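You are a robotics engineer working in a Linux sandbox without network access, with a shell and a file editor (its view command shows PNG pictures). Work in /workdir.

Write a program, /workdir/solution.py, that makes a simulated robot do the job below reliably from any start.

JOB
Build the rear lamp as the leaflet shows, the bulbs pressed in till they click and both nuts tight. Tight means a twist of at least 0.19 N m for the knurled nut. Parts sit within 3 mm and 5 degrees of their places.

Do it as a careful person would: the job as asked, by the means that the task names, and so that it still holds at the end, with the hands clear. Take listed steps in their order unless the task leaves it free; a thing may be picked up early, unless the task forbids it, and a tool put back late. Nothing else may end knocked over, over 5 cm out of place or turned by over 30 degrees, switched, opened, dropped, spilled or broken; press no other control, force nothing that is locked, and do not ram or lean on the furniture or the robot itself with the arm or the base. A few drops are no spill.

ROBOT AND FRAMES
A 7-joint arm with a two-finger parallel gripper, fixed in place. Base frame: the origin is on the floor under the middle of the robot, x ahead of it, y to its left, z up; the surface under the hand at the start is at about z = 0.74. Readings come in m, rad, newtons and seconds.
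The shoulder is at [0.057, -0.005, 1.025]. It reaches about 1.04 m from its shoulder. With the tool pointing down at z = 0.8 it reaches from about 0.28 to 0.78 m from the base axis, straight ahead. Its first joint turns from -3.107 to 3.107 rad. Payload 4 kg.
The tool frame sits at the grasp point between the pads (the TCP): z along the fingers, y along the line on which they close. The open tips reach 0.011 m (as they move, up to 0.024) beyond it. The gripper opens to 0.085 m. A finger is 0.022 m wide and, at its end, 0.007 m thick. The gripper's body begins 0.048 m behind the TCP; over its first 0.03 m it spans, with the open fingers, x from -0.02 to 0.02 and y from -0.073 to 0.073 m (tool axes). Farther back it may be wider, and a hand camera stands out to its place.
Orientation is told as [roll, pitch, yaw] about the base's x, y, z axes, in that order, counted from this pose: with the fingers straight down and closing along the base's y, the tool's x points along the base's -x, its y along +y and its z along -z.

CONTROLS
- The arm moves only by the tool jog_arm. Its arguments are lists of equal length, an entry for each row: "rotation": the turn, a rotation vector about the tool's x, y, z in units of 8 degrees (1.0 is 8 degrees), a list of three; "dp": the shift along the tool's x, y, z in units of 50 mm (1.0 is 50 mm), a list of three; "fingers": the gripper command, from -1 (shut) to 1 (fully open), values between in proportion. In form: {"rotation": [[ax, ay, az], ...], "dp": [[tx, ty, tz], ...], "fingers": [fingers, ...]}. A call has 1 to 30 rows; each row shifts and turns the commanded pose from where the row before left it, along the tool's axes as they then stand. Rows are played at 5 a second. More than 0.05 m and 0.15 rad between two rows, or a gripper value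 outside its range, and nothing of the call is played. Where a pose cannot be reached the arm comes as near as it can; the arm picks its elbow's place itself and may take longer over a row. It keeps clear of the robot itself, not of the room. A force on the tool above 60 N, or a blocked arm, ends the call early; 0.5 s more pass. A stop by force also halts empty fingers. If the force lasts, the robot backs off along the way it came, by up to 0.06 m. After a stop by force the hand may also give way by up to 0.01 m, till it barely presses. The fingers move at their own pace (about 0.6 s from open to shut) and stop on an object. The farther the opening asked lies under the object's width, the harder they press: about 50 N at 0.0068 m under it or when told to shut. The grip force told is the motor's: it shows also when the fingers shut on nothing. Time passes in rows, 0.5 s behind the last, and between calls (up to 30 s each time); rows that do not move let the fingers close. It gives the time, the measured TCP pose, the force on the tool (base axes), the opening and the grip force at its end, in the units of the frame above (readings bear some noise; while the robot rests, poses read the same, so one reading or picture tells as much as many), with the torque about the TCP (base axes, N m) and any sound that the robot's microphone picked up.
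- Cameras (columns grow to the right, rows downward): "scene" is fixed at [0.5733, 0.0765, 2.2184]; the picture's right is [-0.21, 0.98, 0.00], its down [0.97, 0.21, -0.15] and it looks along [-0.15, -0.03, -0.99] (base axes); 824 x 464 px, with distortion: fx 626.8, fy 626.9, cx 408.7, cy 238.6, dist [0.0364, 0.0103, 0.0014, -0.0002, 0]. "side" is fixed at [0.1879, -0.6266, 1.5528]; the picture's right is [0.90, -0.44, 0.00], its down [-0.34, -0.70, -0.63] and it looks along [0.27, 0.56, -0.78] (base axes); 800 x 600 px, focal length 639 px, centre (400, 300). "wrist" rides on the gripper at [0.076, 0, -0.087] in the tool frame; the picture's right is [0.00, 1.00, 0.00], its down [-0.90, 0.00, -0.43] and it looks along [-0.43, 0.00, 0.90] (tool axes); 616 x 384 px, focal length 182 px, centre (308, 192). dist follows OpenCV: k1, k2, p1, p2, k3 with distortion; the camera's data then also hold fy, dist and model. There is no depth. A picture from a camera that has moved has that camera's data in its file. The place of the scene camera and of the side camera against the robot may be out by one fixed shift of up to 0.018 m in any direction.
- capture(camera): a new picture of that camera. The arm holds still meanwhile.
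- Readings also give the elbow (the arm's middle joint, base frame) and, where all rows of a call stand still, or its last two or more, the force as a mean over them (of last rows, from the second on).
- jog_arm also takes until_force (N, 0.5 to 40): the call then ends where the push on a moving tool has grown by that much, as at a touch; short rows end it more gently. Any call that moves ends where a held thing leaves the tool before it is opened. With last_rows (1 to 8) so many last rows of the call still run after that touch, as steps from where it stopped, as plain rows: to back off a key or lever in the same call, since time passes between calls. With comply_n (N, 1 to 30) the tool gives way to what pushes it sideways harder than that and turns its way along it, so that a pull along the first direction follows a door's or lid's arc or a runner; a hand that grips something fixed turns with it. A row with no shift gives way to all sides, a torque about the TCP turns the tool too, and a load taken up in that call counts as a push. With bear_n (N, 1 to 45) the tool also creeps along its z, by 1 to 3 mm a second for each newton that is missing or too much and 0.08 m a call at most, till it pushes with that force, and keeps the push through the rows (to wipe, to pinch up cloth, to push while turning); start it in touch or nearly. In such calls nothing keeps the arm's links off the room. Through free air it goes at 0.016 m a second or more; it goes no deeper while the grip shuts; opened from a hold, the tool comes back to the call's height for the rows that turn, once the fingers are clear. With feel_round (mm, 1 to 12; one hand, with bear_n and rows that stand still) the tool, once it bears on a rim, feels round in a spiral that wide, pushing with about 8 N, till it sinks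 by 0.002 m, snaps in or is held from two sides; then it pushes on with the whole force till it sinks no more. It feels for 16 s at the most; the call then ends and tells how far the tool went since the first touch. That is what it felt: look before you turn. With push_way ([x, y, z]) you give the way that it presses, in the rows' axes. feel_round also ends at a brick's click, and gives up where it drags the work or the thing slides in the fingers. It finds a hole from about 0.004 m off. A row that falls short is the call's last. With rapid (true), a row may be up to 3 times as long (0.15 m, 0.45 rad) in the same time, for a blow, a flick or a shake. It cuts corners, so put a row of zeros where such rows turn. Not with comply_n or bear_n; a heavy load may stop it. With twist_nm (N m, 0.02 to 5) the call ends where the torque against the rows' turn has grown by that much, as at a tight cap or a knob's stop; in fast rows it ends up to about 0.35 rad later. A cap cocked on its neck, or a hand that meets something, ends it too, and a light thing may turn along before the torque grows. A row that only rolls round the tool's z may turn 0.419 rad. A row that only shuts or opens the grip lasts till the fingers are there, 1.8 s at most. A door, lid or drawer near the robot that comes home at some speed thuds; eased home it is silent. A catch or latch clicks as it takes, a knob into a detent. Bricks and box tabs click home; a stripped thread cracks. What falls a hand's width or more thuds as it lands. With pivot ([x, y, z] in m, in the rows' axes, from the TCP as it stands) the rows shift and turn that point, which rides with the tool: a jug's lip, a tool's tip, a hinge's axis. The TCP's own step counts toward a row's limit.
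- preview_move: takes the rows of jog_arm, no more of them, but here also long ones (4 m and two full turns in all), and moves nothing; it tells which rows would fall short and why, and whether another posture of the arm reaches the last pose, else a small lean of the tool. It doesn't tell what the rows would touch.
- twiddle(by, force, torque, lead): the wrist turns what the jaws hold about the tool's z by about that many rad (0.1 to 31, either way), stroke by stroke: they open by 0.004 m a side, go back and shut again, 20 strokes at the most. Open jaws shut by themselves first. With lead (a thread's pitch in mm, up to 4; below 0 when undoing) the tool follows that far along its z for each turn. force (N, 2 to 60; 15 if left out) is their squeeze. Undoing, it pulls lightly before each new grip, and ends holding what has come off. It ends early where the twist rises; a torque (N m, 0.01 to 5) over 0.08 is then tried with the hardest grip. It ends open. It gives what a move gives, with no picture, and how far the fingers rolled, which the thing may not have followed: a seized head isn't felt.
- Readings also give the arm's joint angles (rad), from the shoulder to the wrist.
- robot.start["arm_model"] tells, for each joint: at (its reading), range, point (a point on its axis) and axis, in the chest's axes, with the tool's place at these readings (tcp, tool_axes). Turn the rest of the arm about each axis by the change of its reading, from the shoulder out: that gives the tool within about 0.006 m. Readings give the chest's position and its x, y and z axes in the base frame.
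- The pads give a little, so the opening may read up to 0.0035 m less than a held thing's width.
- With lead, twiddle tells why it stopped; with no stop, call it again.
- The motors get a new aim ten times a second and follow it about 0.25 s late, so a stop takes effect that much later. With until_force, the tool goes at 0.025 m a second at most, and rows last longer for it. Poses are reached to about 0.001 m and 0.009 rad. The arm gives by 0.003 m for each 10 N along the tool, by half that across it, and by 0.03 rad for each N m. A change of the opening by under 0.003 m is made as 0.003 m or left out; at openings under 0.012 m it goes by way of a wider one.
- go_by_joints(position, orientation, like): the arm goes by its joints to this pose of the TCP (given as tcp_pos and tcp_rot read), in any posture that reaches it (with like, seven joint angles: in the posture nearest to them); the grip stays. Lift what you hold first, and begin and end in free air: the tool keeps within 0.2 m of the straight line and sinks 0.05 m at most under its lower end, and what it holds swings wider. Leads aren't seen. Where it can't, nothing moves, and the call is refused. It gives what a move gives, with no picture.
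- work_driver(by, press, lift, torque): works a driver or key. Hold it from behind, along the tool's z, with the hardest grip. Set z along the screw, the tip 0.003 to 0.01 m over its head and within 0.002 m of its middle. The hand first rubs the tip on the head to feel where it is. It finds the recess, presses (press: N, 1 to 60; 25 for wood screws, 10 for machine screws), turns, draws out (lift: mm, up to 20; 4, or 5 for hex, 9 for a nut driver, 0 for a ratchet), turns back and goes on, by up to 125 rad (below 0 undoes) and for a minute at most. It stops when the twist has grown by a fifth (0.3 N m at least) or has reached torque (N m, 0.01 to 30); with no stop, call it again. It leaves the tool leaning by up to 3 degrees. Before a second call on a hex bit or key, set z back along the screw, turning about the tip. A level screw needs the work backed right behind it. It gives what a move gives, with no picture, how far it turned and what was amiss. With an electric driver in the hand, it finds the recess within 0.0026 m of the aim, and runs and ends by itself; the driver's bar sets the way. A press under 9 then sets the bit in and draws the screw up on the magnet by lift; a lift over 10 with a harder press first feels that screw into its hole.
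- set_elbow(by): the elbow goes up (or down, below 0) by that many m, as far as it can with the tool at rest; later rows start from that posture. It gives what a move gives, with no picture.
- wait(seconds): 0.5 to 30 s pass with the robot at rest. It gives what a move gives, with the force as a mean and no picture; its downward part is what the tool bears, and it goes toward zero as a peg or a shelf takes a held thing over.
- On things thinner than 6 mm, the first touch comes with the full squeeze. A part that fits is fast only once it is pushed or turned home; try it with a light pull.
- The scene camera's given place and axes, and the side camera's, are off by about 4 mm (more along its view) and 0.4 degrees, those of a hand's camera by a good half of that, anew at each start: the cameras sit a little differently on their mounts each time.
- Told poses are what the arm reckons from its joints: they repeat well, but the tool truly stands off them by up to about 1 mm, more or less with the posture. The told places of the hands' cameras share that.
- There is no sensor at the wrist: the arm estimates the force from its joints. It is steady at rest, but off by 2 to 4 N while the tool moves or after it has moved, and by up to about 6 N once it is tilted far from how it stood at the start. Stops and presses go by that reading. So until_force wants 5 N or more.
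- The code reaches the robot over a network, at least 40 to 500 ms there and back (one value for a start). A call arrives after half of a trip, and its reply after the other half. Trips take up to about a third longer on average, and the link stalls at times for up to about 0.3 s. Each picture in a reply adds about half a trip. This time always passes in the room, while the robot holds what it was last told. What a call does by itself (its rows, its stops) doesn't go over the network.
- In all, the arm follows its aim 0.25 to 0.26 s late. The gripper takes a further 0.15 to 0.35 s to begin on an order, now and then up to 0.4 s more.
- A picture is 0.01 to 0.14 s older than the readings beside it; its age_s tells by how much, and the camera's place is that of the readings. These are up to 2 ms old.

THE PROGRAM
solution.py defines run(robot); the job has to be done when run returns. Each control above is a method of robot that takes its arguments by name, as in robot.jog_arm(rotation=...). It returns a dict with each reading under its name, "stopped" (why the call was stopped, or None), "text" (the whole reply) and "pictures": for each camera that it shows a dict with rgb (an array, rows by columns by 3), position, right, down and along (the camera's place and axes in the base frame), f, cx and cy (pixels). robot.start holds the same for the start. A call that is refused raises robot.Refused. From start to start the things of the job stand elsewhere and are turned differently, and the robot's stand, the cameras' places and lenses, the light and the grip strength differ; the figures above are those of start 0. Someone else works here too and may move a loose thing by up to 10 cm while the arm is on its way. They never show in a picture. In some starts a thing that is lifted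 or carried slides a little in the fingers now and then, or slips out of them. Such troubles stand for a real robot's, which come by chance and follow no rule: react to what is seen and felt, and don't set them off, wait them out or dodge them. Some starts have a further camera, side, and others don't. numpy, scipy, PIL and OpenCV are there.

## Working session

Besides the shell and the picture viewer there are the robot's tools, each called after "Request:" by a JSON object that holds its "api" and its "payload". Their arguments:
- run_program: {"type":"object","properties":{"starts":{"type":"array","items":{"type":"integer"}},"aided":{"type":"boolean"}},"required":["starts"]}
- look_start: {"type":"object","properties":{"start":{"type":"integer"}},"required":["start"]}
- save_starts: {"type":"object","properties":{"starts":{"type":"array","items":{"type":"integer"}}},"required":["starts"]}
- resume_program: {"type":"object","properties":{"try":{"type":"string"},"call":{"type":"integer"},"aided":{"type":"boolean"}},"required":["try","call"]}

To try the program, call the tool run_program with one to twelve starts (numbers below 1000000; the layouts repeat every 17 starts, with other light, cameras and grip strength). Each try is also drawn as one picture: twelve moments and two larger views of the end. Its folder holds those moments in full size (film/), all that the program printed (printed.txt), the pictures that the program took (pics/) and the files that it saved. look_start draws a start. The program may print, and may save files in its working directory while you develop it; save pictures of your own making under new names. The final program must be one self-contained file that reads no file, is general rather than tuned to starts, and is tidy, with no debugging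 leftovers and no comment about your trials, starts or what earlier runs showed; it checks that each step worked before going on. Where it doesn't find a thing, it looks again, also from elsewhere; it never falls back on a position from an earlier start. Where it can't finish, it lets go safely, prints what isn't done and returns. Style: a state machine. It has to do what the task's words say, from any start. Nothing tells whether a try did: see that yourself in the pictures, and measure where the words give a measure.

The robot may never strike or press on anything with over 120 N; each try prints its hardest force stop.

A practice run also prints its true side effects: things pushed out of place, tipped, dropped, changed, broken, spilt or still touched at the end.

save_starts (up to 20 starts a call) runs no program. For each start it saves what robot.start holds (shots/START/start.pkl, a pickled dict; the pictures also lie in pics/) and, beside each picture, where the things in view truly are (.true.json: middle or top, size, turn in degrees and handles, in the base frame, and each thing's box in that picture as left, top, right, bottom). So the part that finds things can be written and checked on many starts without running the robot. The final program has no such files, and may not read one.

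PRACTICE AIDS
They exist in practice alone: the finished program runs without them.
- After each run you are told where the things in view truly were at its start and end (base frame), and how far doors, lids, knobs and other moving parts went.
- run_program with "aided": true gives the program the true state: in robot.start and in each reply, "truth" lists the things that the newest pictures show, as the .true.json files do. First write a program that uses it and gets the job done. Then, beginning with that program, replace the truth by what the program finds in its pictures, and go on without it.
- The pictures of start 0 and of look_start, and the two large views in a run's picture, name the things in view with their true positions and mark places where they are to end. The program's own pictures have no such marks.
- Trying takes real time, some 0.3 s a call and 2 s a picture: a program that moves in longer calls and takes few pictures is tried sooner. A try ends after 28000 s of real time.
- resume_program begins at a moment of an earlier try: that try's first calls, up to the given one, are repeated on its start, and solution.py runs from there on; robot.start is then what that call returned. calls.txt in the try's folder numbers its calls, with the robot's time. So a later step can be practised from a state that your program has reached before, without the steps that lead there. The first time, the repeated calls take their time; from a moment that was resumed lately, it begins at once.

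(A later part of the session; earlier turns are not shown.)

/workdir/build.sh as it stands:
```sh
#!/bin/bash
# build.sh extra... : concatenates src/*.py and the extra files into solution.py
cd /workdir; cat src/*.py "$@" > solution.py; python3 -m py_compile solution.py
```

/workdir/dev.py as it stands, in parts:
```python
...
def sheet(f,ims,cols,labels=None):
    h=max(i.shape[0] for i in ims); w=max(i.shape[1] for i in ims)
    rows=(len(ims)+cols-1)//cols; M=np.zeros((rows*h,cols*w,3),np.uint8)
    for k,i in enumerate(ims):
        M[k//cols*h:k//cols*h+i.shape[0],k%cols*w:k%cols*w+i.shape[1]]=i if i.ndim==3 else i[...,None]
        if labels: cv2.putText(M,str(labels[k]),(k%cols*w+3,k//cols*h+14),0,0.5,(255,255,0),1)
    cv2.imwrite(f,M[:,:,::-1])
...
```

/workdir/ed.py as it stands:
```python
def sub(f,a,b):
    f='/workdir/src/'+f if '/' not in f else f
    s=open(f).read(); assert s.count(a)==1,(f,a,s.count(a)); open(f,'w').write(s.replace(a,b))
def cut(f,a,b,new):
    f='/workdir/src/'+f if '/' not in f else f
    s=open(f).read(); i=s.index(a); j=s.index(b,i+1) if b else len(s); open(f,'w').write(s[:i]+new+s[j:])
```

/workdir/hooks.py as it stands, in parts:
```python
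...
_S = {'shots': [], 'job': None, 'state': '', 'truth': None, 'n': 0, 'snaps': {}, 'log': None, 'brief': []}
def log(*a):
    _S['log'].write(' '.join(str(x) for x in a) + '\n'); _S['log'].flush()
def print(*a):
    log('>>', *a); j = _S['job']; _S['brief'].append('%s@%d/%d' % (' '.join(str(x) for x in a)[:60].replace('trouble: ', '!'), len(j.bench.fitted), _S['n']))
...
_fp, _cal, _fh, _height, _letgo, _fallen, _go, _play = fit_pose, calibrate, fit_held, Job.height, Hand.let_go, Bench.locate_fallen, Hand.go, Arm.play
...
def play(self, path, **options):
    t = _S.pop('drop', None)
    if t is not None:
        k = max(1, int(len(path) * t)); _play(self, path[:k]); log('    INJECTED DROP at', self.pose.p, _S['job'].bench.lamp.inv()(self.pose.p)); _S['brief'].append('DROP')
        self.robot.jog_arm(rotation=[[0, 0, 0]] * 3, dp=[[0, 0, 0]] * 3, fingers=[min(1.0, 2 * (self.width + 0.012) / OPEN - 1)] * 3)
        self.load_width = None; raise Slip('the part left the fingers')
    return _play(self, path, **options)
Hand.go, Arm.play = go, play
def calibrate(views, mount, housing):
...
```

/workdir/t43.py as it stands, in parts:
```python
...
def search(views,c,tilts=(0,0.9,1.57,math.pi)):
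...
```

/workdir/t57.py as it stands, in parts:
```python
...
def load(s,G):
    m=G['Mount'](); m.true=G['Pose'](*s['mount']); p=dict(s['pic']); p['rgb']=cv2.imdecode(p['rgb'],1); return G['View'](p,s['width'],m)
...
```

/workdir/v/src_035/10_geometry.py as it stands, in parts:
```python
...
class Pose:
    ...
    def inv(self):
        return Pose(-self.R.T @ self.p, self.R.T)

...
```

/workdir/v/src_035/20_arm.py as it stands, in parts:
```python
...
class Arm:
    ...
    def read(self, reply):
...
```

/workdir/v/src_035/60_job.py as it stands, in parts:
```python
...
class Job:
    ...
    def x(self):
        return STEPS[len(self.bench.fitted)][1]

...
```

View /workdir/runs/035_start200/film.png

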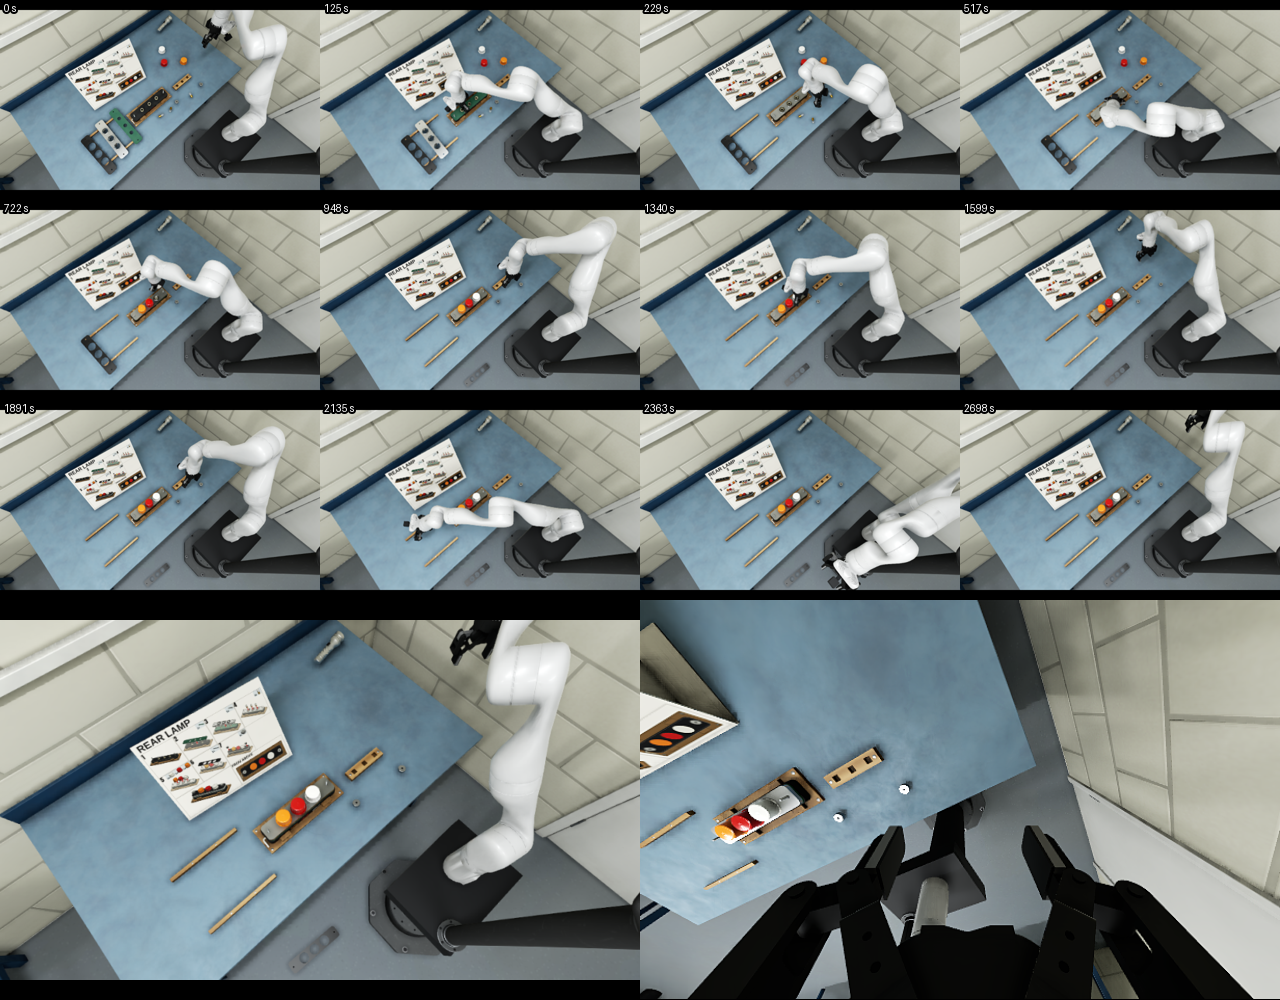

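```bash
cd /workdir && awk '$2>715 && $2<960' runs/035_start200/calls.txt | tr '\n' ';' | sed 's/jog_arm/j/g; s/capture/C/g' | cut -c1-2500; echo; ls runs/035_start200/pics | sed -n '1,8p'; cat runs/035_start200/pics/$(ls runs/035_start200/pics | grep json | sed -n 100p) | cut -c1-600; awk '$2>715 && $4=="capture"{print n+1; exit} $4=="capture"{n++}' runs/035_start200/calls.txt
```

```text
463 715.4 s j;464 722.1 s j;465 725.4 s j;466 726.4 s j;467 726.5 s C;468 728.0 s j;469 730.2 s j;470 731.3 s j;471 732.3 s j;472 733.3 s j;473 734.4 s j;474 737.2 s j;475 738.6 s j;476 740.3 s j;477 741.5 s j;478 742.5 s j;479 742.6 s C;480 744.2 s j;481 744.4 s C;482 744.5 s C;483 754.3 s j;484 756.1 s j;485 756.2 s C;486 758.7 s j;487 759.5 s j;488 760.5 s j;489 760.7 s C;490 764.7 s j;491 765.7 s j;492 765.9 s C;493 766.8 s j;494 768.8 s j;495 769.9 s j;496 770.0 s C;497 771.1 s j;498 772.2 s j;499 774.2 s j;500 776.2 s j;501 781.5 s j;502 782.5 s j;503 782.6 s C;504 784.0 s j;505 784.8 s j;506 786.4 s wait;507 787.6 s j;508 788.6 s j;509 788.8 s C;510 790.4 s j;511 794.5 s j;512 795.5 s j;513 795.6 s C;514 797.5 s j;515 798.5 s j;516 798.6 s C;517 800.0 s j;518 802.0 s j;519 803.1 s j;520 803.2 s C;521 805.5 s j;522 806.5 s j;523 806.6 s C;524 809.1 s j;525 810.2 s j;526 810.3 s C;527 812.6 s j;528 813.6 s j;529 813.7 s C;530 814.1 s C;531 814.3 s C;532 822.0 s j;533 823.0 s j;534 823.2 s C;535 824.1 s j;536 826.5 s j;537 827.5 s j;538 827.7 s C;539 829.2 s j;540 831.2 s j;541 834.3 s j;542 835.9 s wait;543 837.1 s j;544 838.6 s j;545 842.1 s j;546 843.1 s j;547 843.2 s C;548 845.5 s j;549 846.5 s j;550 846.6 s C;551 856.8 s j;552 857.8 s j;553 857.9 s C;554 860.0 s j;555 861.0 s j;556 861.1 s C;557 872.2 s j;558 873.3 s j;559 873.4 s C;560 875.6 s j;561 876.7 s j;562 876.8 s C;563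 887.5 s j;564 888.5 s j;565 888.6 s C;566 890.9 s j;567 891.9 s j;568 892.1 s C;569 903.3 s j;570 904.3 s j;571 904.5 s C;572 906.9 s j;573 908.0 s j;574 908.1 s C;575 919.6 s j;576 920.6 s j;577 920.7 s C;578 923.0 s j;579 924.0 s j;580 924.1 s C;581 935.5 s j;582 936.5 s j;583 936.6 s C;584 938.8 s j;585 939.9 s j;586 940.0 s C;587 948.3 s C;588 948.5 s C;589 958.4 s j;590 959.7 s j;591 959.8 s C;

000_scene.json
000_scene.png
000_side.json
000_side.png
000_wrist.json
000_wrist.png
007_wrist.json
007_wrist.png
{"position": [0.4779, 0.1878, 0.9481], "right": [0.5814, -0.8136, -0.004], "down": [-0.7337, -0.5264, 0.4297], "along": [-0.3516, -0.2469, -0.903], "f": 182.5, "cx": 308.0, "cy": 192.0, "age_s": 0.027}
111
```

```bash
cd /workdir && ls runs/035_start200/pics | grep png | awk -F_ '$1>=480 && $1<=552' | tr '\n' ' '; python3 - <<'E'
from dev import *
import json
d='runs/035_start200/pics/'
F=[f for f in sorted(os.listdir(d)) if f.endswith('wrist.png') and 484<=int(f.split('_')[0])<=548] if False else None
import os
F=[f for f in sorted(os.listdir(d)) if f.endswith('wrist.png') and 484<=int(f.split('_')[0])<=548]
ims=[cv2.cvtColor(cv2.imread(d+f),cv2.COLOR_BGR2RGB) for f in F]
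for f in F: j=json.load(open(d+f.replace('.png','.json'))); print(f,j['position'],j['along'])
sheet('v/a.png',[cv2.resize(i,None,fx=0.75,fy=0.75,interpolation=cv2.INTER_AREA) for i in ims],4,F)
E
```

```text
480_wrist.png 481_scene.png 482_side.png 486_wrist.png 489_wrist.png 492_wrist.png 496_wrist.png 505_wrist.png 517_wrist.png 519_scene.png 520_side.png 523_wrist.png 527_wrist.png 530_wrist.png 534_wrist.png 541_wrist.png 548_wrist.png 552_wrist.png 486_wrist.png [0.8139, -0.1169, 0.9509] [-0.0932, 0.0119, -0.9956]
489_wrist.png [0.8005, -0.2057, 0.9511] [-0.0935, 0.0118, -0.9955]
492_wrist.png [0.7222, -0.174, 0.8572] [0.6508, 0.3732, -0.6613]
496_wrist.png [0.7221, -0.1747, 0.8224] [0.6505, 0.3731, -0.6615]
505_wrist.png [0.4587, 0.297, 0.912] [-0.0001, -0.7459, -0.6661]
517_wrist.png [0.5382, 0.2982, 0.9232] [-0.0026, -0.7478, -0.664]
523_wrist.png [0.5091, 0.6863, 0.9486] [-0.052, -0.0831, -0.9952]
527_wrist.png [0.5853, 0.6362, 0.951] [-0.0484, -0.0797, -0.9956]
530_wrist.png [0.5011, 0.6797, 0.9212] [0.2532, 0.0184, -0.9672]
534_wrist.png [0.4998, 0.6808, 0.8883] [0.2531, 0.0185, -0.9672]
541_wrist.png [0.4687, 0.2435, 0.9655] [0.0041, 0.2577, -0.9662]
548_wrist.png [0.5396, 0.2458, 1.018] [0.0, 0.2413, -0.9705]
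```

View /workdir/v/a.png

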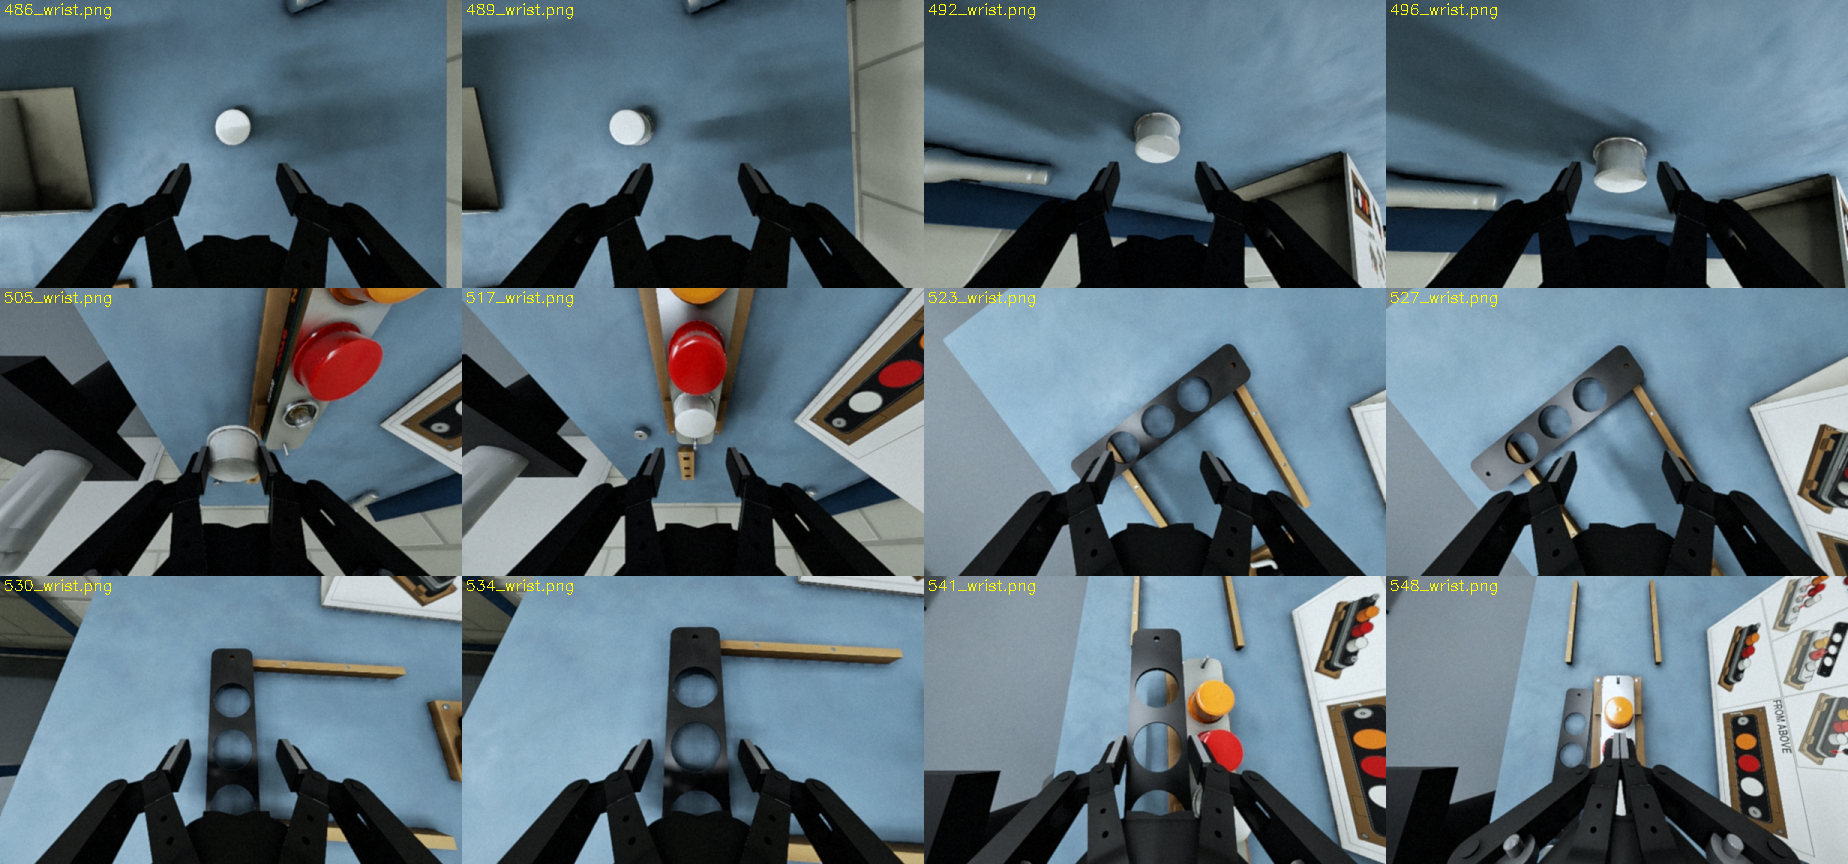

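```bash
cd /workdir && python3 - <<'E'
from dev import *
import json,os
d='runs/035_start200/pics/'
F=[f for f in sorted(os.listdir(d)) if f.endswith('wrist.png') and 549<=int(f.split('_')[0])<=600][:12]
ims=[cv2.cvtColor(cv2.imread(d+f),cv2.COLOR_BGR2RGB) for f in F]
for f in F: j=json.load(open(d+f.replace('.png','.json'))); print(f,j['position'],j['along'],j['right'])
sheet('v/a.png',[cv2.resize(i,None,fx=0.75,fy=0.75,interpolation=cv2.INTER_AREA) for i in ims],4,F)
E
```

```text
552_wrist.png [0.5542, 0.2579, 0.968] [-0.3781, -0.1993, -0.9041] [0.4624, -0.8867, 0.0021]
555_wrist.png [0.5955, 0.1788, 0.9685] [-0.3783, -0.1994, -0.904] [0.4627, -0.8865, 0.0019]
559_wrist.png [0.557, 0.2514, 0.95] [-0.3815, -0.1944, -0.9037] [0.4527, -0.8917, 0.0007]
562_wrist.png [0.5973, 0.1705, 0.95] [-0.3814, -0.1932, -0.904] [0.448, -0.8941, 0.0021]
565_wrist.png [0.4651, 0.254, 0.95] [-0.3617, -0.2269, -0.9043] [0.5292, -0.8486, 0.0012]
568_wrist.png [0.5126, 0.1778, 0.9498] [-0.3616, -0.2265, -0.9044] [0.5292, -0.8485, 0.0009]
573_wrist.png [0.3737, 0.2792, 0.895] [0.4301, -0.0295, -0.9023] [0.0682, 0.9977, -0.0001]
577_wrist.png [0.374, 0.2793, 0.851] [0.4303, -0.0292, -0.9022] [0.0677, 0.9977, -0.0001]
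586_wrist.png [0.4507, 0.2008, 0.949] [-0.3825, -0.1958, -0.903] [0.4562, -0.8899, -0.0002]
589_wrist.png [0.4917, 0.1199, 0.9493] [-0.3825, -0.1958, -0.903] [0.4559, -0.89, -0.0002]
593_wrist.png [0.5818, 0.1984, 0.9493] [-0.4048, -0.1507, -0.9019] [0.3581, -0.9337, -0.0047]
596_wrist.png [0.6134, 0.1139, 0.9496] [-0.4, -0.1519, -0.9038] [0.358, -0.9337, -0.0015]
```

View /workdir/v/a.png

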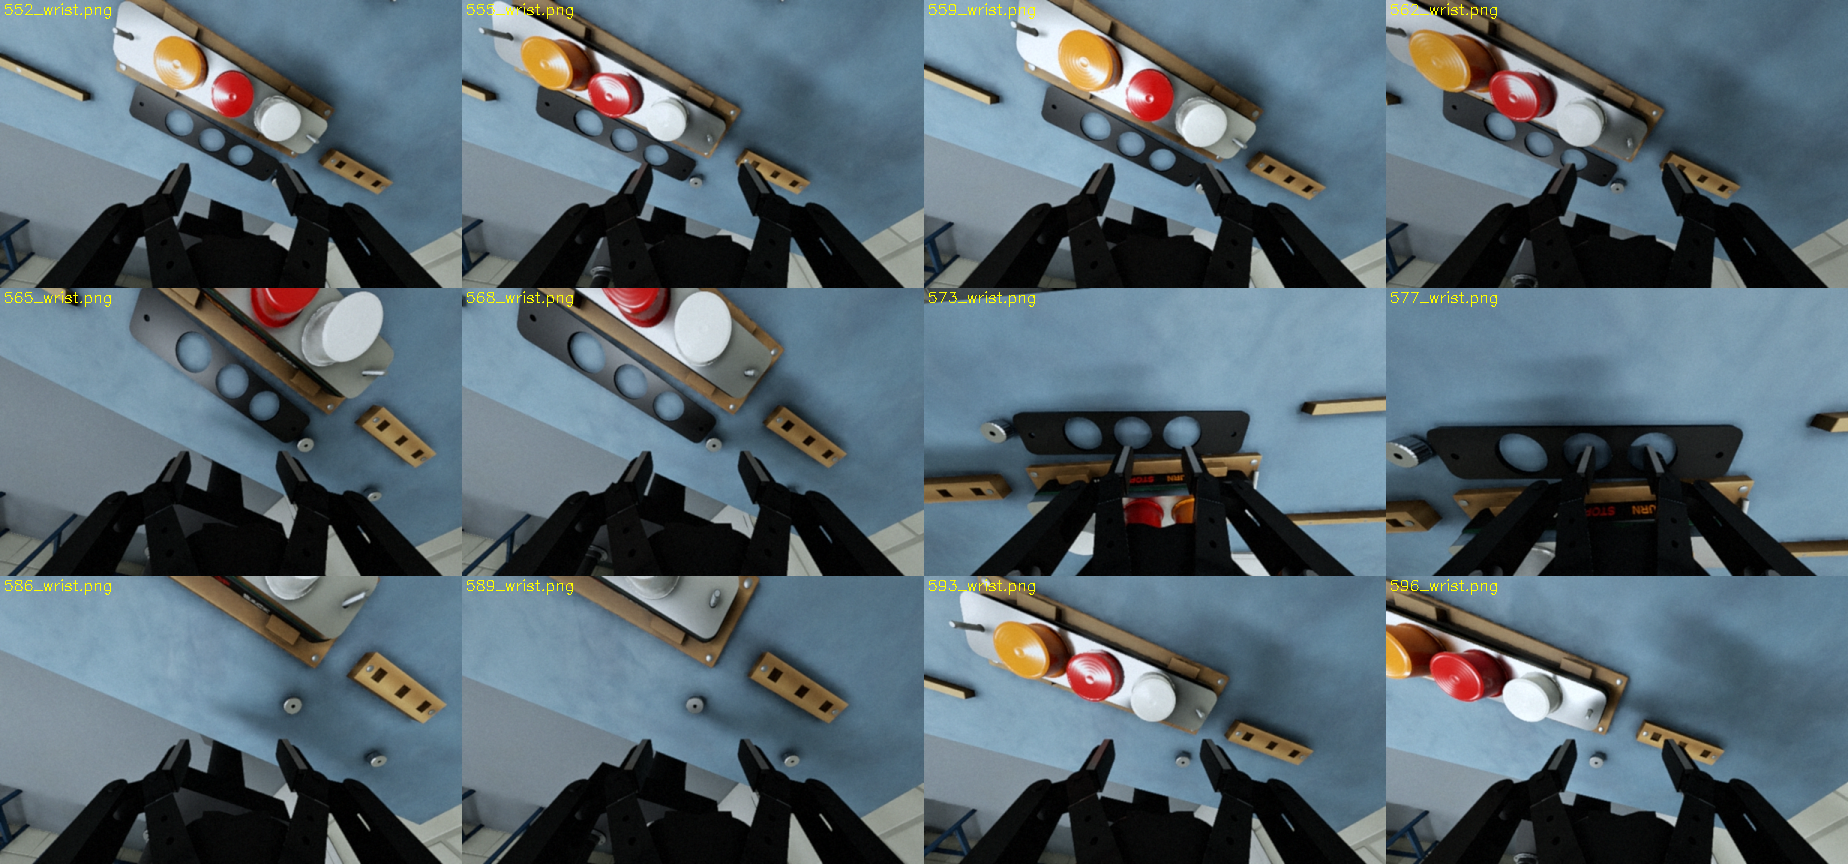

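```bash
cd /workdir && cat > t64.py <<'E'
import glob,re,collections
takes=collections.Counter(); slips=collections.Counter()
for d in sorted(glob.glob('runs/02[4-9]_*')+glob.glob('runs/03[0-4]_*')):
    try: L=open(d+'/log.txt').read().split('\n')
    except: continue
    g=None; state=None; step=None
    for k,l in enumerate(L):
        m=re.match(r'\[(\w+)\] step (\d+)',l)
        if m: state,step=m[1],int(m[2])
        m=re.search(r'grasp \d+ cost .* pitch ([\d.]+) w ([\d.]+)/([\d.]+) rest (\S+)',l)
        if m: g=(('gasket','refl','bulb','bulb','bulb','lens','lens','lens','bezel','nut','nut')[step],m[2],'direct' if m[4]=='None' else 'rest'); takes[g]+=1
        if 'the part left the fingers' in l and 'INJECTED' not in L[k-1]:
            slips[g]+=1; nxt=next((x for x in L[k:] if 'found' in x),'')
            p=next((x for x in L[k:] if x.startswith('[recover]')),'')
            print(d[5:],state,g,re.search(r'p=\[.*?\]',p)[0] if p else '', re.search(r'\[.*?\]',nxt)[0] if nxt else None)
for g in sorted(takes): print(g,takes[g],slips[g])
E
python3 t64.py
```

```text
028_start58 take ('lens', '0.046', 'direct') p=[0.496 0.505 0.801] [0.4964 0.5047 0.7536]
029_start74 bring ('nut', '0.026', 'direct') p=[0.367 0.345 0.835] [0.3762 0.3461 0.7471]
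029_start77 bring ('bezel', '0.058', 'direct') p=[0.548 0.25  0.815] [0.5158 0.3288 0.7572]
029_start79 bring ('gasket', '0.058', 'direct') p=[0.266 0.493 0.849] [0.2381 0.4977 0.7561]
031_start91 take ('nut', '0.026', 'direct') p=[0.304 0.349 0.8  ] [0.2985 0.3427 0.7477]
031_start91 lay_down ('nut', '0.026', 'rest') p=[0.28  0.573 0.794] [0.2154 0.543  0.7512]
031_start91 take ('nut', '0.026', 'rest') p=[0.222 0.539 0.782] [0.2139 0.5445 0.7515]
031_start96 take ('gasket', '0.058', 'direct') p=[0.234 0.55  0.801] [0.2134 0.5282 0.7564]
031_start96 bring ('bulb', '0.018', 'direct') p=[0.238 0.395 0.826] [0.2175 0.4433 0.7483]
031_start96 bring ('lens', '0.046', 'direct') p=[0.272 0.314 0.822] [0.2829 0.3363 0.7536]
032_start101 take ('bulb', '0.018', 'direct') p=[0.508 0.234 0.797] [0.4875 0.2493 0.7486]
032_start101 take ('bulb', '0.018', 'direct') p=[0.507 0.24  0.789] [0.4883 0.2524 0.7485]
032_start95 bring ('bulb', '0.018', 'direct') p=[0.64  0.41  0.824] [0.6609 0.3541 0.7488]
032_start95 bring ('lens', '0.046', 'direct') p=[ 0.531 -0.005  0.826] [ 0.5544 -0.0616  0.7536]
032_start97 take ('gasket', '0.058', 'direct') p=[0.47  0.216 0.801] [0.4396 0.2128 0.7564]
032_start98 bring ('nut', '0.026', 'direct') p=[0.459 0.128 0.854] [0.4594 0.1297 0.7476]
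('bezel', '0.000', 'rest') 8 0
('bezel', '0.018', 'rest') 6 0
('bezel', '0.058', 'direct') 54 1
('bezel', '0.058', 'rest') 1 0
('bulb', '0.018', 'direct') 174 4
('bulb', '0.018', 'rest') 108 0
('bulb', '0.038', 'rest') 6 0
('gasket', '0.058', 'direct') 66 3
('lens', '0.046', 'direct') 179 3
('lens', '0.046', 'rest') 24 0
('nut', '0.026', 'direct') 148 3
('nut', '0.026', 'rest') 45 2
('refl', '0.058', 'direct') 55 0
('refl', '0.059', 'rest') 1 0
```

```bash
cd /workdir && python3 - <<'E'
from ed import *
sub('./hooks.py','''    return _play(self, path, **options)
''','''    try: return _play(self, path, **options)
    except Slip:
        L = _S['job'].bench.lamp.inv()
        log('      slip on path', [((L(r.p) * 1000).round().astype(int).tolist(), round(r.yaw, 2)) for r in path[::max(1, len(path) // 12)]], 'rows', len(path), 'at', L(self.pose.p), round(self.pose.yaw, 2)); raise
''')
E
./build.sh hooks.py
```

```text
(no output)
```

Request:
{"api": "run_program", "payload": {"starts": [200,107,108,109,110,111,112,113,114,115,116,117], "aided": true}}

```text
start 200: the program ran to its end; ended at 1372 s after 631 calls; force stops 0; side effects: none; picture: runs/036_start200/film.png
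truly, at the start (base frame, m): lamp gasket middle [0.539, 0.455, 0.756], turned 1.0 degrees; lamp reflector middle [0.53, 0.57, 0.762], turned 0.0 degrees; amber lens middle [0.636, -0.171, 0.756], turned -81.0 degrees; red lens middle [0.722, -0.053, 0.756], turned -42.0 degrees; white lens middle [0.819, -0.118, 0.756], turned -148.0 degrees; lamp bezel middle [0.509, 0.681, 0.757], turned 4.0 degrees; lamp bulb middle [0.408, -0.013, 0.749], turned -129.0 degrees; lamp bulb middle [0.435, 0.239, 0.749], turned 141.0 degrees; lamp bulb middle [0.423, 0.166, 0.749], turned 8.0 degrees; knurled nut middle [0.416, -0.123, 0.748], turned -158.0 degrees; knurled nut middle [0.435, 0.096, 0.748], turned -172.0 degrees
truly, at the end (base frame, m): lamp gasket middle [0.54, 0.25, 0.774], turned -90.0 degrees; lamp reflector middle [0.54, 0.249, 0.784], turned 90.0 degrees; amber lens middle [0.54, 0.311, 0.802], turned 161.0 degrees; red lens middle [0.54, 0.25, 0.802], turned -166.0 degrees; white lens middle [0.54, 0.188, 0.802], turned 99.0 degrees; lamp bezel middle [0.54, 0.25, 0.792], turned 90.0 degrees; knurled nut middle [0.54, 0.375, 0.803], turned 17.0 degrees; knurled nut middle [0.54, 0.125, 0.803], turned -100.0 degrees
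slid@2; unseen@3; slid@3; !the amber lens is no longer where it was@5/322; slid@8; the lamp is built@11/631

start 107: the program ran to its end; ended at 1457 s after 650 calls; force stops 0; side effects: none; picture: runs/036_start107/film.png
truly, at the start (base frame, m): lamp gasket middle [0.234, 0.634, 0.756], turned 42.0 degrees; lamp reflector middle [0.184, 0.707, 0.762], turned 45.0 degrees; amber lens middle [0.435, 0.26, 0.756], turned -30.0 degrees; red lens middle [0.823, 0.328, 0.756], turned -78.0 degrees; white lens middle [0.441, 0.604, 0.756], turned -10.0 degrees; lamp bezel middle [0.105, 0.808, 0.756], turned 50.0 degrees; lamp bulb middle [0.497, 0.293, 0.749], turned 8.0 degrees; lamp bulb middle [0.631, 0.449, 0.749], turned -133.0 degrees; lamp bulb middle [0.581, 0.188, 0.749], turned -15.0 degrees; knurled nut middle [0.535, 0.525, 0.748], turned -27.0 degrees; knurled nut middle [0.685, 0.284, 0.748], turned -33.0 degrees
truly, at the end (base frame, m): lamp gasket middle [0.418, 0.489, 0.774], turned 135.0 degrees; lamp reflector middle [0.418, 0.488, 0.784], turned 135.0 degrees; amber lens middle [0.374, 0.533, 0.802], turned -77.0 degrees; red lens middle [0.418, 0.489, 0.802], turned 27.0 degrees; white lens middle [0.462, 0.445, 0.802], turned 95.0 degrees; lamp bezel middle [0.418, 0.488, 0.792], turned 135.0 degrees; knurled nut middle [0.329, 0.576, 0.803], turned -119.0 degrees; knurled nut middle [0.506, 0.4, 0.803], turned 57.0 degrees
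slid@1; slid@3; slid@8; slid@8; the lamp is built@11/650

start 108: the program ran to its end; ended at 1626 s after 688 calls; force stops 0; side effects: none; picture: runs/036_start108/film.png
truly, at the start (base frame, m): lamp gasket middle [0.294, 0.543, 0.756], turned 46.0 degrees; lamp reflector middle [0.219, 0.601, 0.762], turned 45.0 degrees; amber lens middle [0.622, 0.4, 0.756], turned 106.0 degrees; red lens middle [0.821, 0.366, 0.756], turned 4.0 degrees; white lens middle [0.52, 0.473, 0.756], turned 8.0 degrees; lamp bezel middle [0.178, 0.704, 0.755], turned 47.0 degrees; lamp bulb middle [0.67, 0.197, 0.749], turned -107.0 degrees; lamp bulb middle [0.617, 0.03, 0.749], turned -139.0 degrees; lamp bulb middle [0.327, 0.252, 0.749], turned 113.0 degrees; knurled nut middle [0.304, 0.348, 0.748], turned -96.0 degrees; knurled nut middle [0.578, 0.099, 0.748], turned 87.0 degrees
truly, at the end (base frame, m): lamp gasket middle [0.452, 0.383, 0.774], turned -45.0 degrees; lamp reflector middle [0.453, 0.383, 0.784], turned 135.0 degrees; amber lens middle [0.409, 0.427, 0.802], turned 61.0 degrees; red lens middle [0.453, 0.383, 0.802], turned -41.0 degrees; white lens middle [0.497, 0.339, 0.802], turned -36.0 degrees; lamp bezel middle [0.453, 0.383, 0.792], turned -45.0 degrees; knurled nut middle [0.541, 0.294, 0.803], turned 104.0 degrees; knurled nut middle [0.364, 0.47, 0.803], turned 11.0 degrees
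slid@2; slid@4; !the red lens is no longer where it was@6/383; slid@7; the lamp is built@11/688

start 109: the program ran to its end; ended at 1557 s after 633 calls; force stops 0; side effects: none; picture: runs/036_start109/film.png
truly, at the start (base frame, m): lamp gasket middle [0.199, 0.599, 0.756], turned 46.0 degrees; lamp reflector middle [0.148, 0.672, 0.762], turned 45.0 degrees; amber lens middle [0.497, 0.505, 0.756], turned 78.0 degrees; red lens middle [0.493, 0.157, 0.756], turned -4.0 degrees; white lens middle [0.683, 0.289, 0.756], turned 79.0 degrees; lamp bezel middle [0.078, 0.723, 0.757], turned 47.0 degrees; lamp bulb middle [0.713, 0.153, 0.749], turned -100.0 degrees; lamp bulb middle [0.571, 0.124, 0.749], turned -19.0 degrees; lamp bulb middle [0.256, 0.342, 0.749], turned -37.0 degrees; knurled nut middle [0.541, 0.426, 0.748], turned 103.0 degrees; knurled nut middle [0.468, 0.251, 0.748], turned 81.0 degrees
truly, at the end (base frame, m): lamp gasket middle [0.383, 0.452, 0.774], turned -45.0 degrees; lamp reflector middle [0.383, 0.452, 0.784], turned 135.0 degrees; amber lens middle [0.339, 0.496, 0.802], turned -147.0 degrees; red lens middle [0.382, 0.453, 0.802], turned 72.0 degrees; white lens middle [0.426, 0.409, 0.802], turned 154.0 degrees; lamp bezel middle [0.383, 0.452, 0.792], turned 135.0 degrees; knurled nut middle [0.293, 0.541, 0.803], turned -117.0 degrees; knurled nut middle [0.47, 0.364, 0.803], turned -101.0 degrees
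!the amber lens is no longer where it was@5/322; the lamp is built@11/633

start 110: the program ran to its end; ended at 1436 s after 680 calls; force stops 0; side effects: none; picture: runs/036_start110/film.png
truly, at the start (base frame, m): lamp gasket middle [0.512, 0.572, 0.756], turned 2.0 degrees; lamp reflector middle [0.53, 0.67, 0.762], turned 0.0 degrees; amber lens middle [0.602, 0.016, 0.756], turned -5.0 degrees; red lens middle [0.672, 0.299, 0.756], turned -134.0 degrees; white lens middle [0.446, 0.157, 0.756], turned 82.0 degrees; lamp bezel middle [0.52, 0.802, 0.755], turned 1.0 degrees; lamp bulb middle [0.762, -0.073, 0.749], turned 29.0 degrees; lamp bulb middle [0.617, -0.166, 0.749], turned 94.0 degrees; lamp bulb middle [0.446, 0.325, 0.749], turned -15.0 degrees; knurled nut middle [0.399, 0.425, 0.748], turned 30.0 degrees; knurled nut middle [0.66, 0.069, 0.748], turned -87.0 degrees
truly, at the end (base frame, m): lamp gasket middle [0.54, 0.35, 0.774], turned 90.0 degrees; lamp reflector middle [0.541, 0.35, 0.784], turned 90.0 degrees; amber lens middle [0.54, 0.412, 0.802], turned -124.0 degrees; red lens middle [0.541, 0.35, 0.802], turned 76.0 degrees; white lens middle [0.541, 0.287, 0.802], turned -158.0 degrees; lamp bezel middle [0.541, 0.349, 0.792], turned -90.0 degrees; knurled nut middle [0.54, 0.225, 0.803], turned 83.0 degrees; knurled nut middle [0.54, 0.475, 0.803], turned 179.0 degrees
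slid@1; the lamp is built@11/680

start 111: the program ran to its end; ended at 1523 s after 734 calls; force stops 0; side effects: none; picture: runs/036_start111/film.png
truly, at the start (base frame, m): lamp gasket middle [0.565, 0.164, 0.755], turned -13.0 degrees; lamp reflector middle [0.48, 0.27, 0.762], turned 0.0 degrees; amber lens middle [0.556, -0.438, 0.756], turned 45.0 degrees; red lens middle [0.573, -0.256, 0.756], turned 145.0 degrees; white lens middle [0.406, -0.466, 0.756], turned 104.0 degrees; lamp bezel middle [0.498, 0.367, 0.757], turned 8.0 degrees; lamp bulb middle [0.353, -0.174, 0.749], turned -24.0 degrees; lamp bulb middle [0.6, -0.104, 0.749], turned -2.0 degrees; lamp bulb middle [0.4, -0.151, 0.749], turned -3.0 degrees; knurled nut middle [0.393, -0.226, 0.748], turned -42.0 degrees; knurled nut middle [0.36, -0.305, 0.748], turned 138.0 degrees; leaflet middle [0.833, -0.139, 0.873], turned -85.0 degrees
truly, at the end (base frame, m): lamp gasket middle [0.49, -0.051, 0.774], turned -90.0 degrees; lamp reflector middle [0.49, -0.05, 0.784], turned -90.0 degrees; amber lens middle [0.49, 0.012, 0.802], turned 129.0 degrees; red lens middle [0.49, -0.05, 0.802], turned -150.0 degrees; white lens middle [0.491, -0.112, 0.802], turned 13.0 degrees; lamp bezel middle [0.49, -0.05, 0.792], turned -90.0 degrees; knurled nut middle [0.49, -0.175, 0.803], turned -152.0 degrees; knurled nut middle [0.49, 0.075, 0.803], turned -163.0 degrees
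slid@8; SLIP(bring); !the part left the fingers@10/556; !the nut is no longer where it was@10/602; the lamp is built@11/734

start 112: the program ran to its end; ended at 1798 s after 703 calls; force stops 0; side effects: none; picture: runs/036_start112/film.png
truly, at the start (base frame, m): lamp gasket middle [0.528, 0.566, 0.756], turned 8.0 degrees; lamp reflector middle [0.53, 0.67, 0.762], turned 0.0 degrees; amber lens middle [0.732, 0.091, 0.756], turned -68.0 degrees; red lens middle [0.5, -0.071, 0.756], turned 21.0 degrees; white lens middle [0.65, 0.168, 0.756], turned -82.0 degrees; lamp bezel middle [0.555, 0.782, 0.757], turned -5.0 degrees; lamp bulb middle [0.475, 0.225, 0.752], turned -166.0 degrees; lamp bulb middle [0.4, 0.057, 0.749], turned -5.0 degrees; lamp bulb middle [0.688, 0.368, 0.749], turned 166.0 degrees; knurled nut middle [0.44, 0.18, 0.748], turned -160.0 degrees; knurled nut middle [0.366, 0.266, 0.748], turned 3.0 degrees
truly, at the end (base frame, m): lamp gasket middle [0.541, 0.35, 0.774], turned 90.0 degrees; lamp reflector middle [0.54, 0.351, 0.784], turned 90.0 degrees; amber lens middle [0.54, 0.413, 0.802], turned 143.0 degrees; red lens middle [0.54, 0.351, 0.802], turned -128.0 degrees; white lens middle [0.54, 0.289, 0.802], turned 128.0 degrees; lamp bezel middle [0.54, 0.351, 0.792], turned 90.0 degrees; knurled nut middle [0.54, 0.475, 0.803], turned -160.0 degrees; knurled nut middle [0.54, 0.225, 0.803], turned -68.0 degrees
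unseen@3; slid@3; unseen@3; unseen@3; unseen@3; unseen@3; slid@8; the lamp is built@11/703

start 113: the program ran to its end; ended at 1269 s after 625 calls; force stops 0; side effects: none; picture: runs/036_start113/film.png
truly, at the start (base frame, m): lamp gasket middle [0.212, 0.527, 0.756], turned 46.0 degrees; lamp reflector middle [0.148, 0.601, 0.762], turned 45.0 degrees; amber lens middle [0.477, 0.442, 0.756], turned 96.0 degrees; red lens middle [0.503, 0.057, 0.756], turned -76.0 degrees; white lens middle [0.255, 0.317, 0.756], turned -56.0 degrees; lamp bezel middle [0.047, 0.663, 0.757], turned 56.0 degrees; lamp bulb middle [0.352, 0.191, 0.749], turned -101.0 degrees; lamp bulb middle [0.551, 0.356, 0.749], turned -29.0 degrees; lamp bulb middle [0.656, 0.291, 0.749], turned -144.0 degrees; knurled nut middle [0.418, 0.172, 0.748], turned 13.0 degrees; knurled nut middle [0.609, 0.042, 0.748], turned 122.0 degrees
truly, at the end (base frame, m): lamp gasket middle [0.381, 0.382, 0.774], turned 135.0 degrees; lamp reflector middle [0.382, 0.382, 0.784], turned 135.0 degrees; amber lens middle [0.337, 0.426, 0.802], turned 48.0 degrees; red lens middle [0.381, 0.382, 0.802], turned 26.0 degrees; white lens middle [0.425, 0.337, 0.802], turned -101.0 degrees; lamp bezel middle [0.382, 0.382, 0.792], turned -45.0 degrees; knurled nut middle [0.293, 0.47, 0.803], turned 28.0 degrees; knurled nut middle [0.47, 0.294, 0.803], turned -132.0 degrees
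slid@2; slid@3; the lamp is built@11/625

start 114: the program ran to its end; ended at 1330 s after 632 calls; force stops 0; side effects: none; picture: runs/036_start114/film.png
truly, at the start (base frame, m): lamp gasket middle [0.438, 0.214, 0.756], turned 2.0 degrees; lamp reflector middle [0.48, 0.32, 0.762], turned 0.0 degrees; amber lens middle [0.425, -0.446, 0.756], turned -46.0 degrees; red lens middle [0.345, -0.337, 0.756], turned 150.0 degrees; white lens middle [0.361, -0.028, 0.756], turned -77.0 degrees; lamp bezel middle [0.461, 0.417, 0.757], turned -3.0 degrees; lamp bulb middle [0.655, -0.245, 0.749], turned -133.0 degrees; lamp bulb middle [0.743, -0.329, 0.749], turned -35.0 degrees; lamp bulb middle [0.367, -0.189, 0.749], turned 43.0 degrees; knurled nut middle [0.393, 0.042, 0.748], turned -77.0 degrees; knurled nut middle [0.688, -0.404, 0.748], turned -162.0 degrees
truly, at the end (base frame, m): lamp gasket middle [0.49, 0.001, 0.774], turned 90.0 degrees; lamp reflector middle [0.49, 0.0, 0.784], turned -90.0 degrees; amber lens middle [0.49, 0.062, 0.802], turned -138.0 degrees; red lens middle [0.49, 0.0, 0.802], turned -120.0 degrees; white lens middle [0.49, -0.061, 0.802], turned -168.0 degrees; lamp bezel middle [0.491, 0.0, 0.792], turned -90.0 degrees; knurled nut middle [0.49, -0.125, 0.803], turned -118.0 degrees; knurled nut middle [0.49, 0.125, 0.803], turned 18.0 degrees
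slid@0; slid@7; the lamp is built@11/632

start 115: the program ran to its end; ended at 1395 s after 628 calls; force stops 0; side effects: none; picture: runs/036_start115/film.png
truly, at the start (base frame, m): lamp gasket middle [0.539, 0.455, 0.756], turned 1.0 degrees; lamp reflector middle [0.53, 0.57, 0.762], turned 0.0 degrees; amber lens middle [0.636, -0.171, 0.756], turned -81.0 degrees; red lens middle [0.722, -0.053, 0.756], turned -42.0 degrees; white lens middle [0.819, -0.118, 0.756], turned -148.0 degrees; lamp bezel middle [0.509, 0.681, 0.757], turned 4.0 degrees; lamp bulb middle [0.408, -0.013, 0.749], turned -129.0 degrees; lamp bulb middle [0.435, 0.239, 0.749], turned 141.0 degrees; lamp bulb middle [0.423, 0.166, 0.749], turned 8.0 degrees; knurled nut middle [0.416, -0.123, 0.748], turned -158.0 degrees; knurled nut middle [0.435, 0.096, 0.748], turned -172.0 degrees; leaflet middle [0.837, 0.323, 0.873], turned -95.0 degrees
truly, at the end (base frame, m): lamp gasket middle [0.541, 0.25, 0.774], turned -90.0 degrees; lamp reflector middle [0.54, 0.251, 0.784], turned 90.0 degrees; amber lens middle [0.54, 0.313, 0.802], turned 157.0 degrees; red lens middle [0.54, 0.251, 0.802], turned -165.0 degrees; white lens middle [0.54, 0.189, 0.802], turned 93.0 degrees; lamp bezel middle [0.541, 0.251, 0.792], turned 90.0 degrees; knurled nut middle [0.54, 0.375, 0.803], turned 32.0 degrees; knurled nut middle [0.54, 0.125, 0.803], turned 153.0 degrees
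the lamp is built@11/628

start 116: the program ran to its end; ended at 1616 s after 591 calls; force stops 0; side effects: none; picture: runs/036_start116/film.png
truly, at the start (base frame, m): lamp gasket middle [0.498, 0.214, 0.756], turned -5.0 degrees; lamp reflector middle [0.48, 0.32, 0.762], turned 0.0 degrees; amber lens middle [0.655, -0.262, 0.756], turned 37.0 degrees; red lens middle [0.561, -0.427, 0.756], turned -95.0 degrees; white lens middle [0.622, 0.093, 0.756], turned 4.0 degrees; lamp bezel middle [0.492, 0.438, 0.757], turned 4.0 degrees; lamp bulb middle [0.374, -0.3, 0.749], turned 125.0 degrees; lamp bulb middle [0.329, -0.37, 0.749], turned 73.0 degrees; lamp bulb middle [0.708, -0.397, 0.749], turned 51.0 degrees; knurled nut middle [0.623, -0.075, 0.748], turned -5.0 degrees; knurled nut middle [0.352, -0.462, 0.748], turned -61.0 degrees
truly, at the end (base frame, m): lamp gasket middle [0.489, 0.0, 0.774], turned 90.0 degrees; lamp reflector middle [0.489, 0.0, 0.784], turned 90.0 degrees; amber lens middle [0.489, 0.062, 0.802], turned 98.0 degrees; red lens middle [0.489, 0.0, 0.802], turned -6.0 degrees; white lens middle [0.489, -0.062, 0.802], turned 34.0 degrees; lamp bezel middle [0.49, -0.001, 0.792], turned -90.0 degrees; knurled nut middle [0.49, -0.125, 0.803], turned 51.0 degrees; knurled nut middle [0.49, 0.125, 0.803], turned 125.0 degrees
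slid@2; slid@3; slid@4; the lamp is built@11/591

start 117: the program ran to its end; ended at 1415 s after 607 calls; force stops 0; side effects: none; picture: runs/036_start117/film.png
truly, at the start (base frame, m): lamp gasket middle [0.202, 0.588, 0.756], turned 37.0 degrees; lamp reflector middle [0.148, 0.672, 0.762], turned 45.0 degrees; amber lens middle [0.471, 0.513, 0.756], turned -70.0 degrees; red lens middle [0.379, 0.284, 0.756], turned 131.0 degrees; white lens middle [0.791, 0.167, 0.756], turned 75.0 degrees; lamp bezel middle [0.091, 0.746, 0.757], turned 43.0 degrees; lamp bulb middle [0.59, 0.292, 0.749], turned -101.0 degrees; lamp bulb middle [0.542, 0.488, 0.749], turned 142.0 degrees; lamp bulb middle [0.707, 0.338, 0.749], turned 85.0 degrees; knurled nut middle [0.341, 0.387, 0.748], turned -169.0 degrees; knurled nut middle [0.439, 0.119, 0.748], turned -98.0 degrees
truly, at the end (base frame, m): lamp gasket middle [0.382, 0.453, 0.774], turned 135.0 degrees; lamp reflector middle [0.382, 0.453, 0.784], turned 135.0 degrees; amber lens middle [0.338, 0.497, 0.802], turned -115.0 degrees; red lens middle [0.383, 0.452, 0.802], turned -63.0 degrees; white lens middle [0.426, 0.408, 0.802], turned -149.0 degrees; lamp bezel middle [0.383, 0.453, 0.792], turned 135.0 degrees; knurled nut middle [0.47, 0.364, 0.803], turned 146.0 degrees; knurled nut middle [0.293, 0.541, 0.803], turned -174.0 degrees
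slid@2; slid@3; the lamp is built@11/607
```

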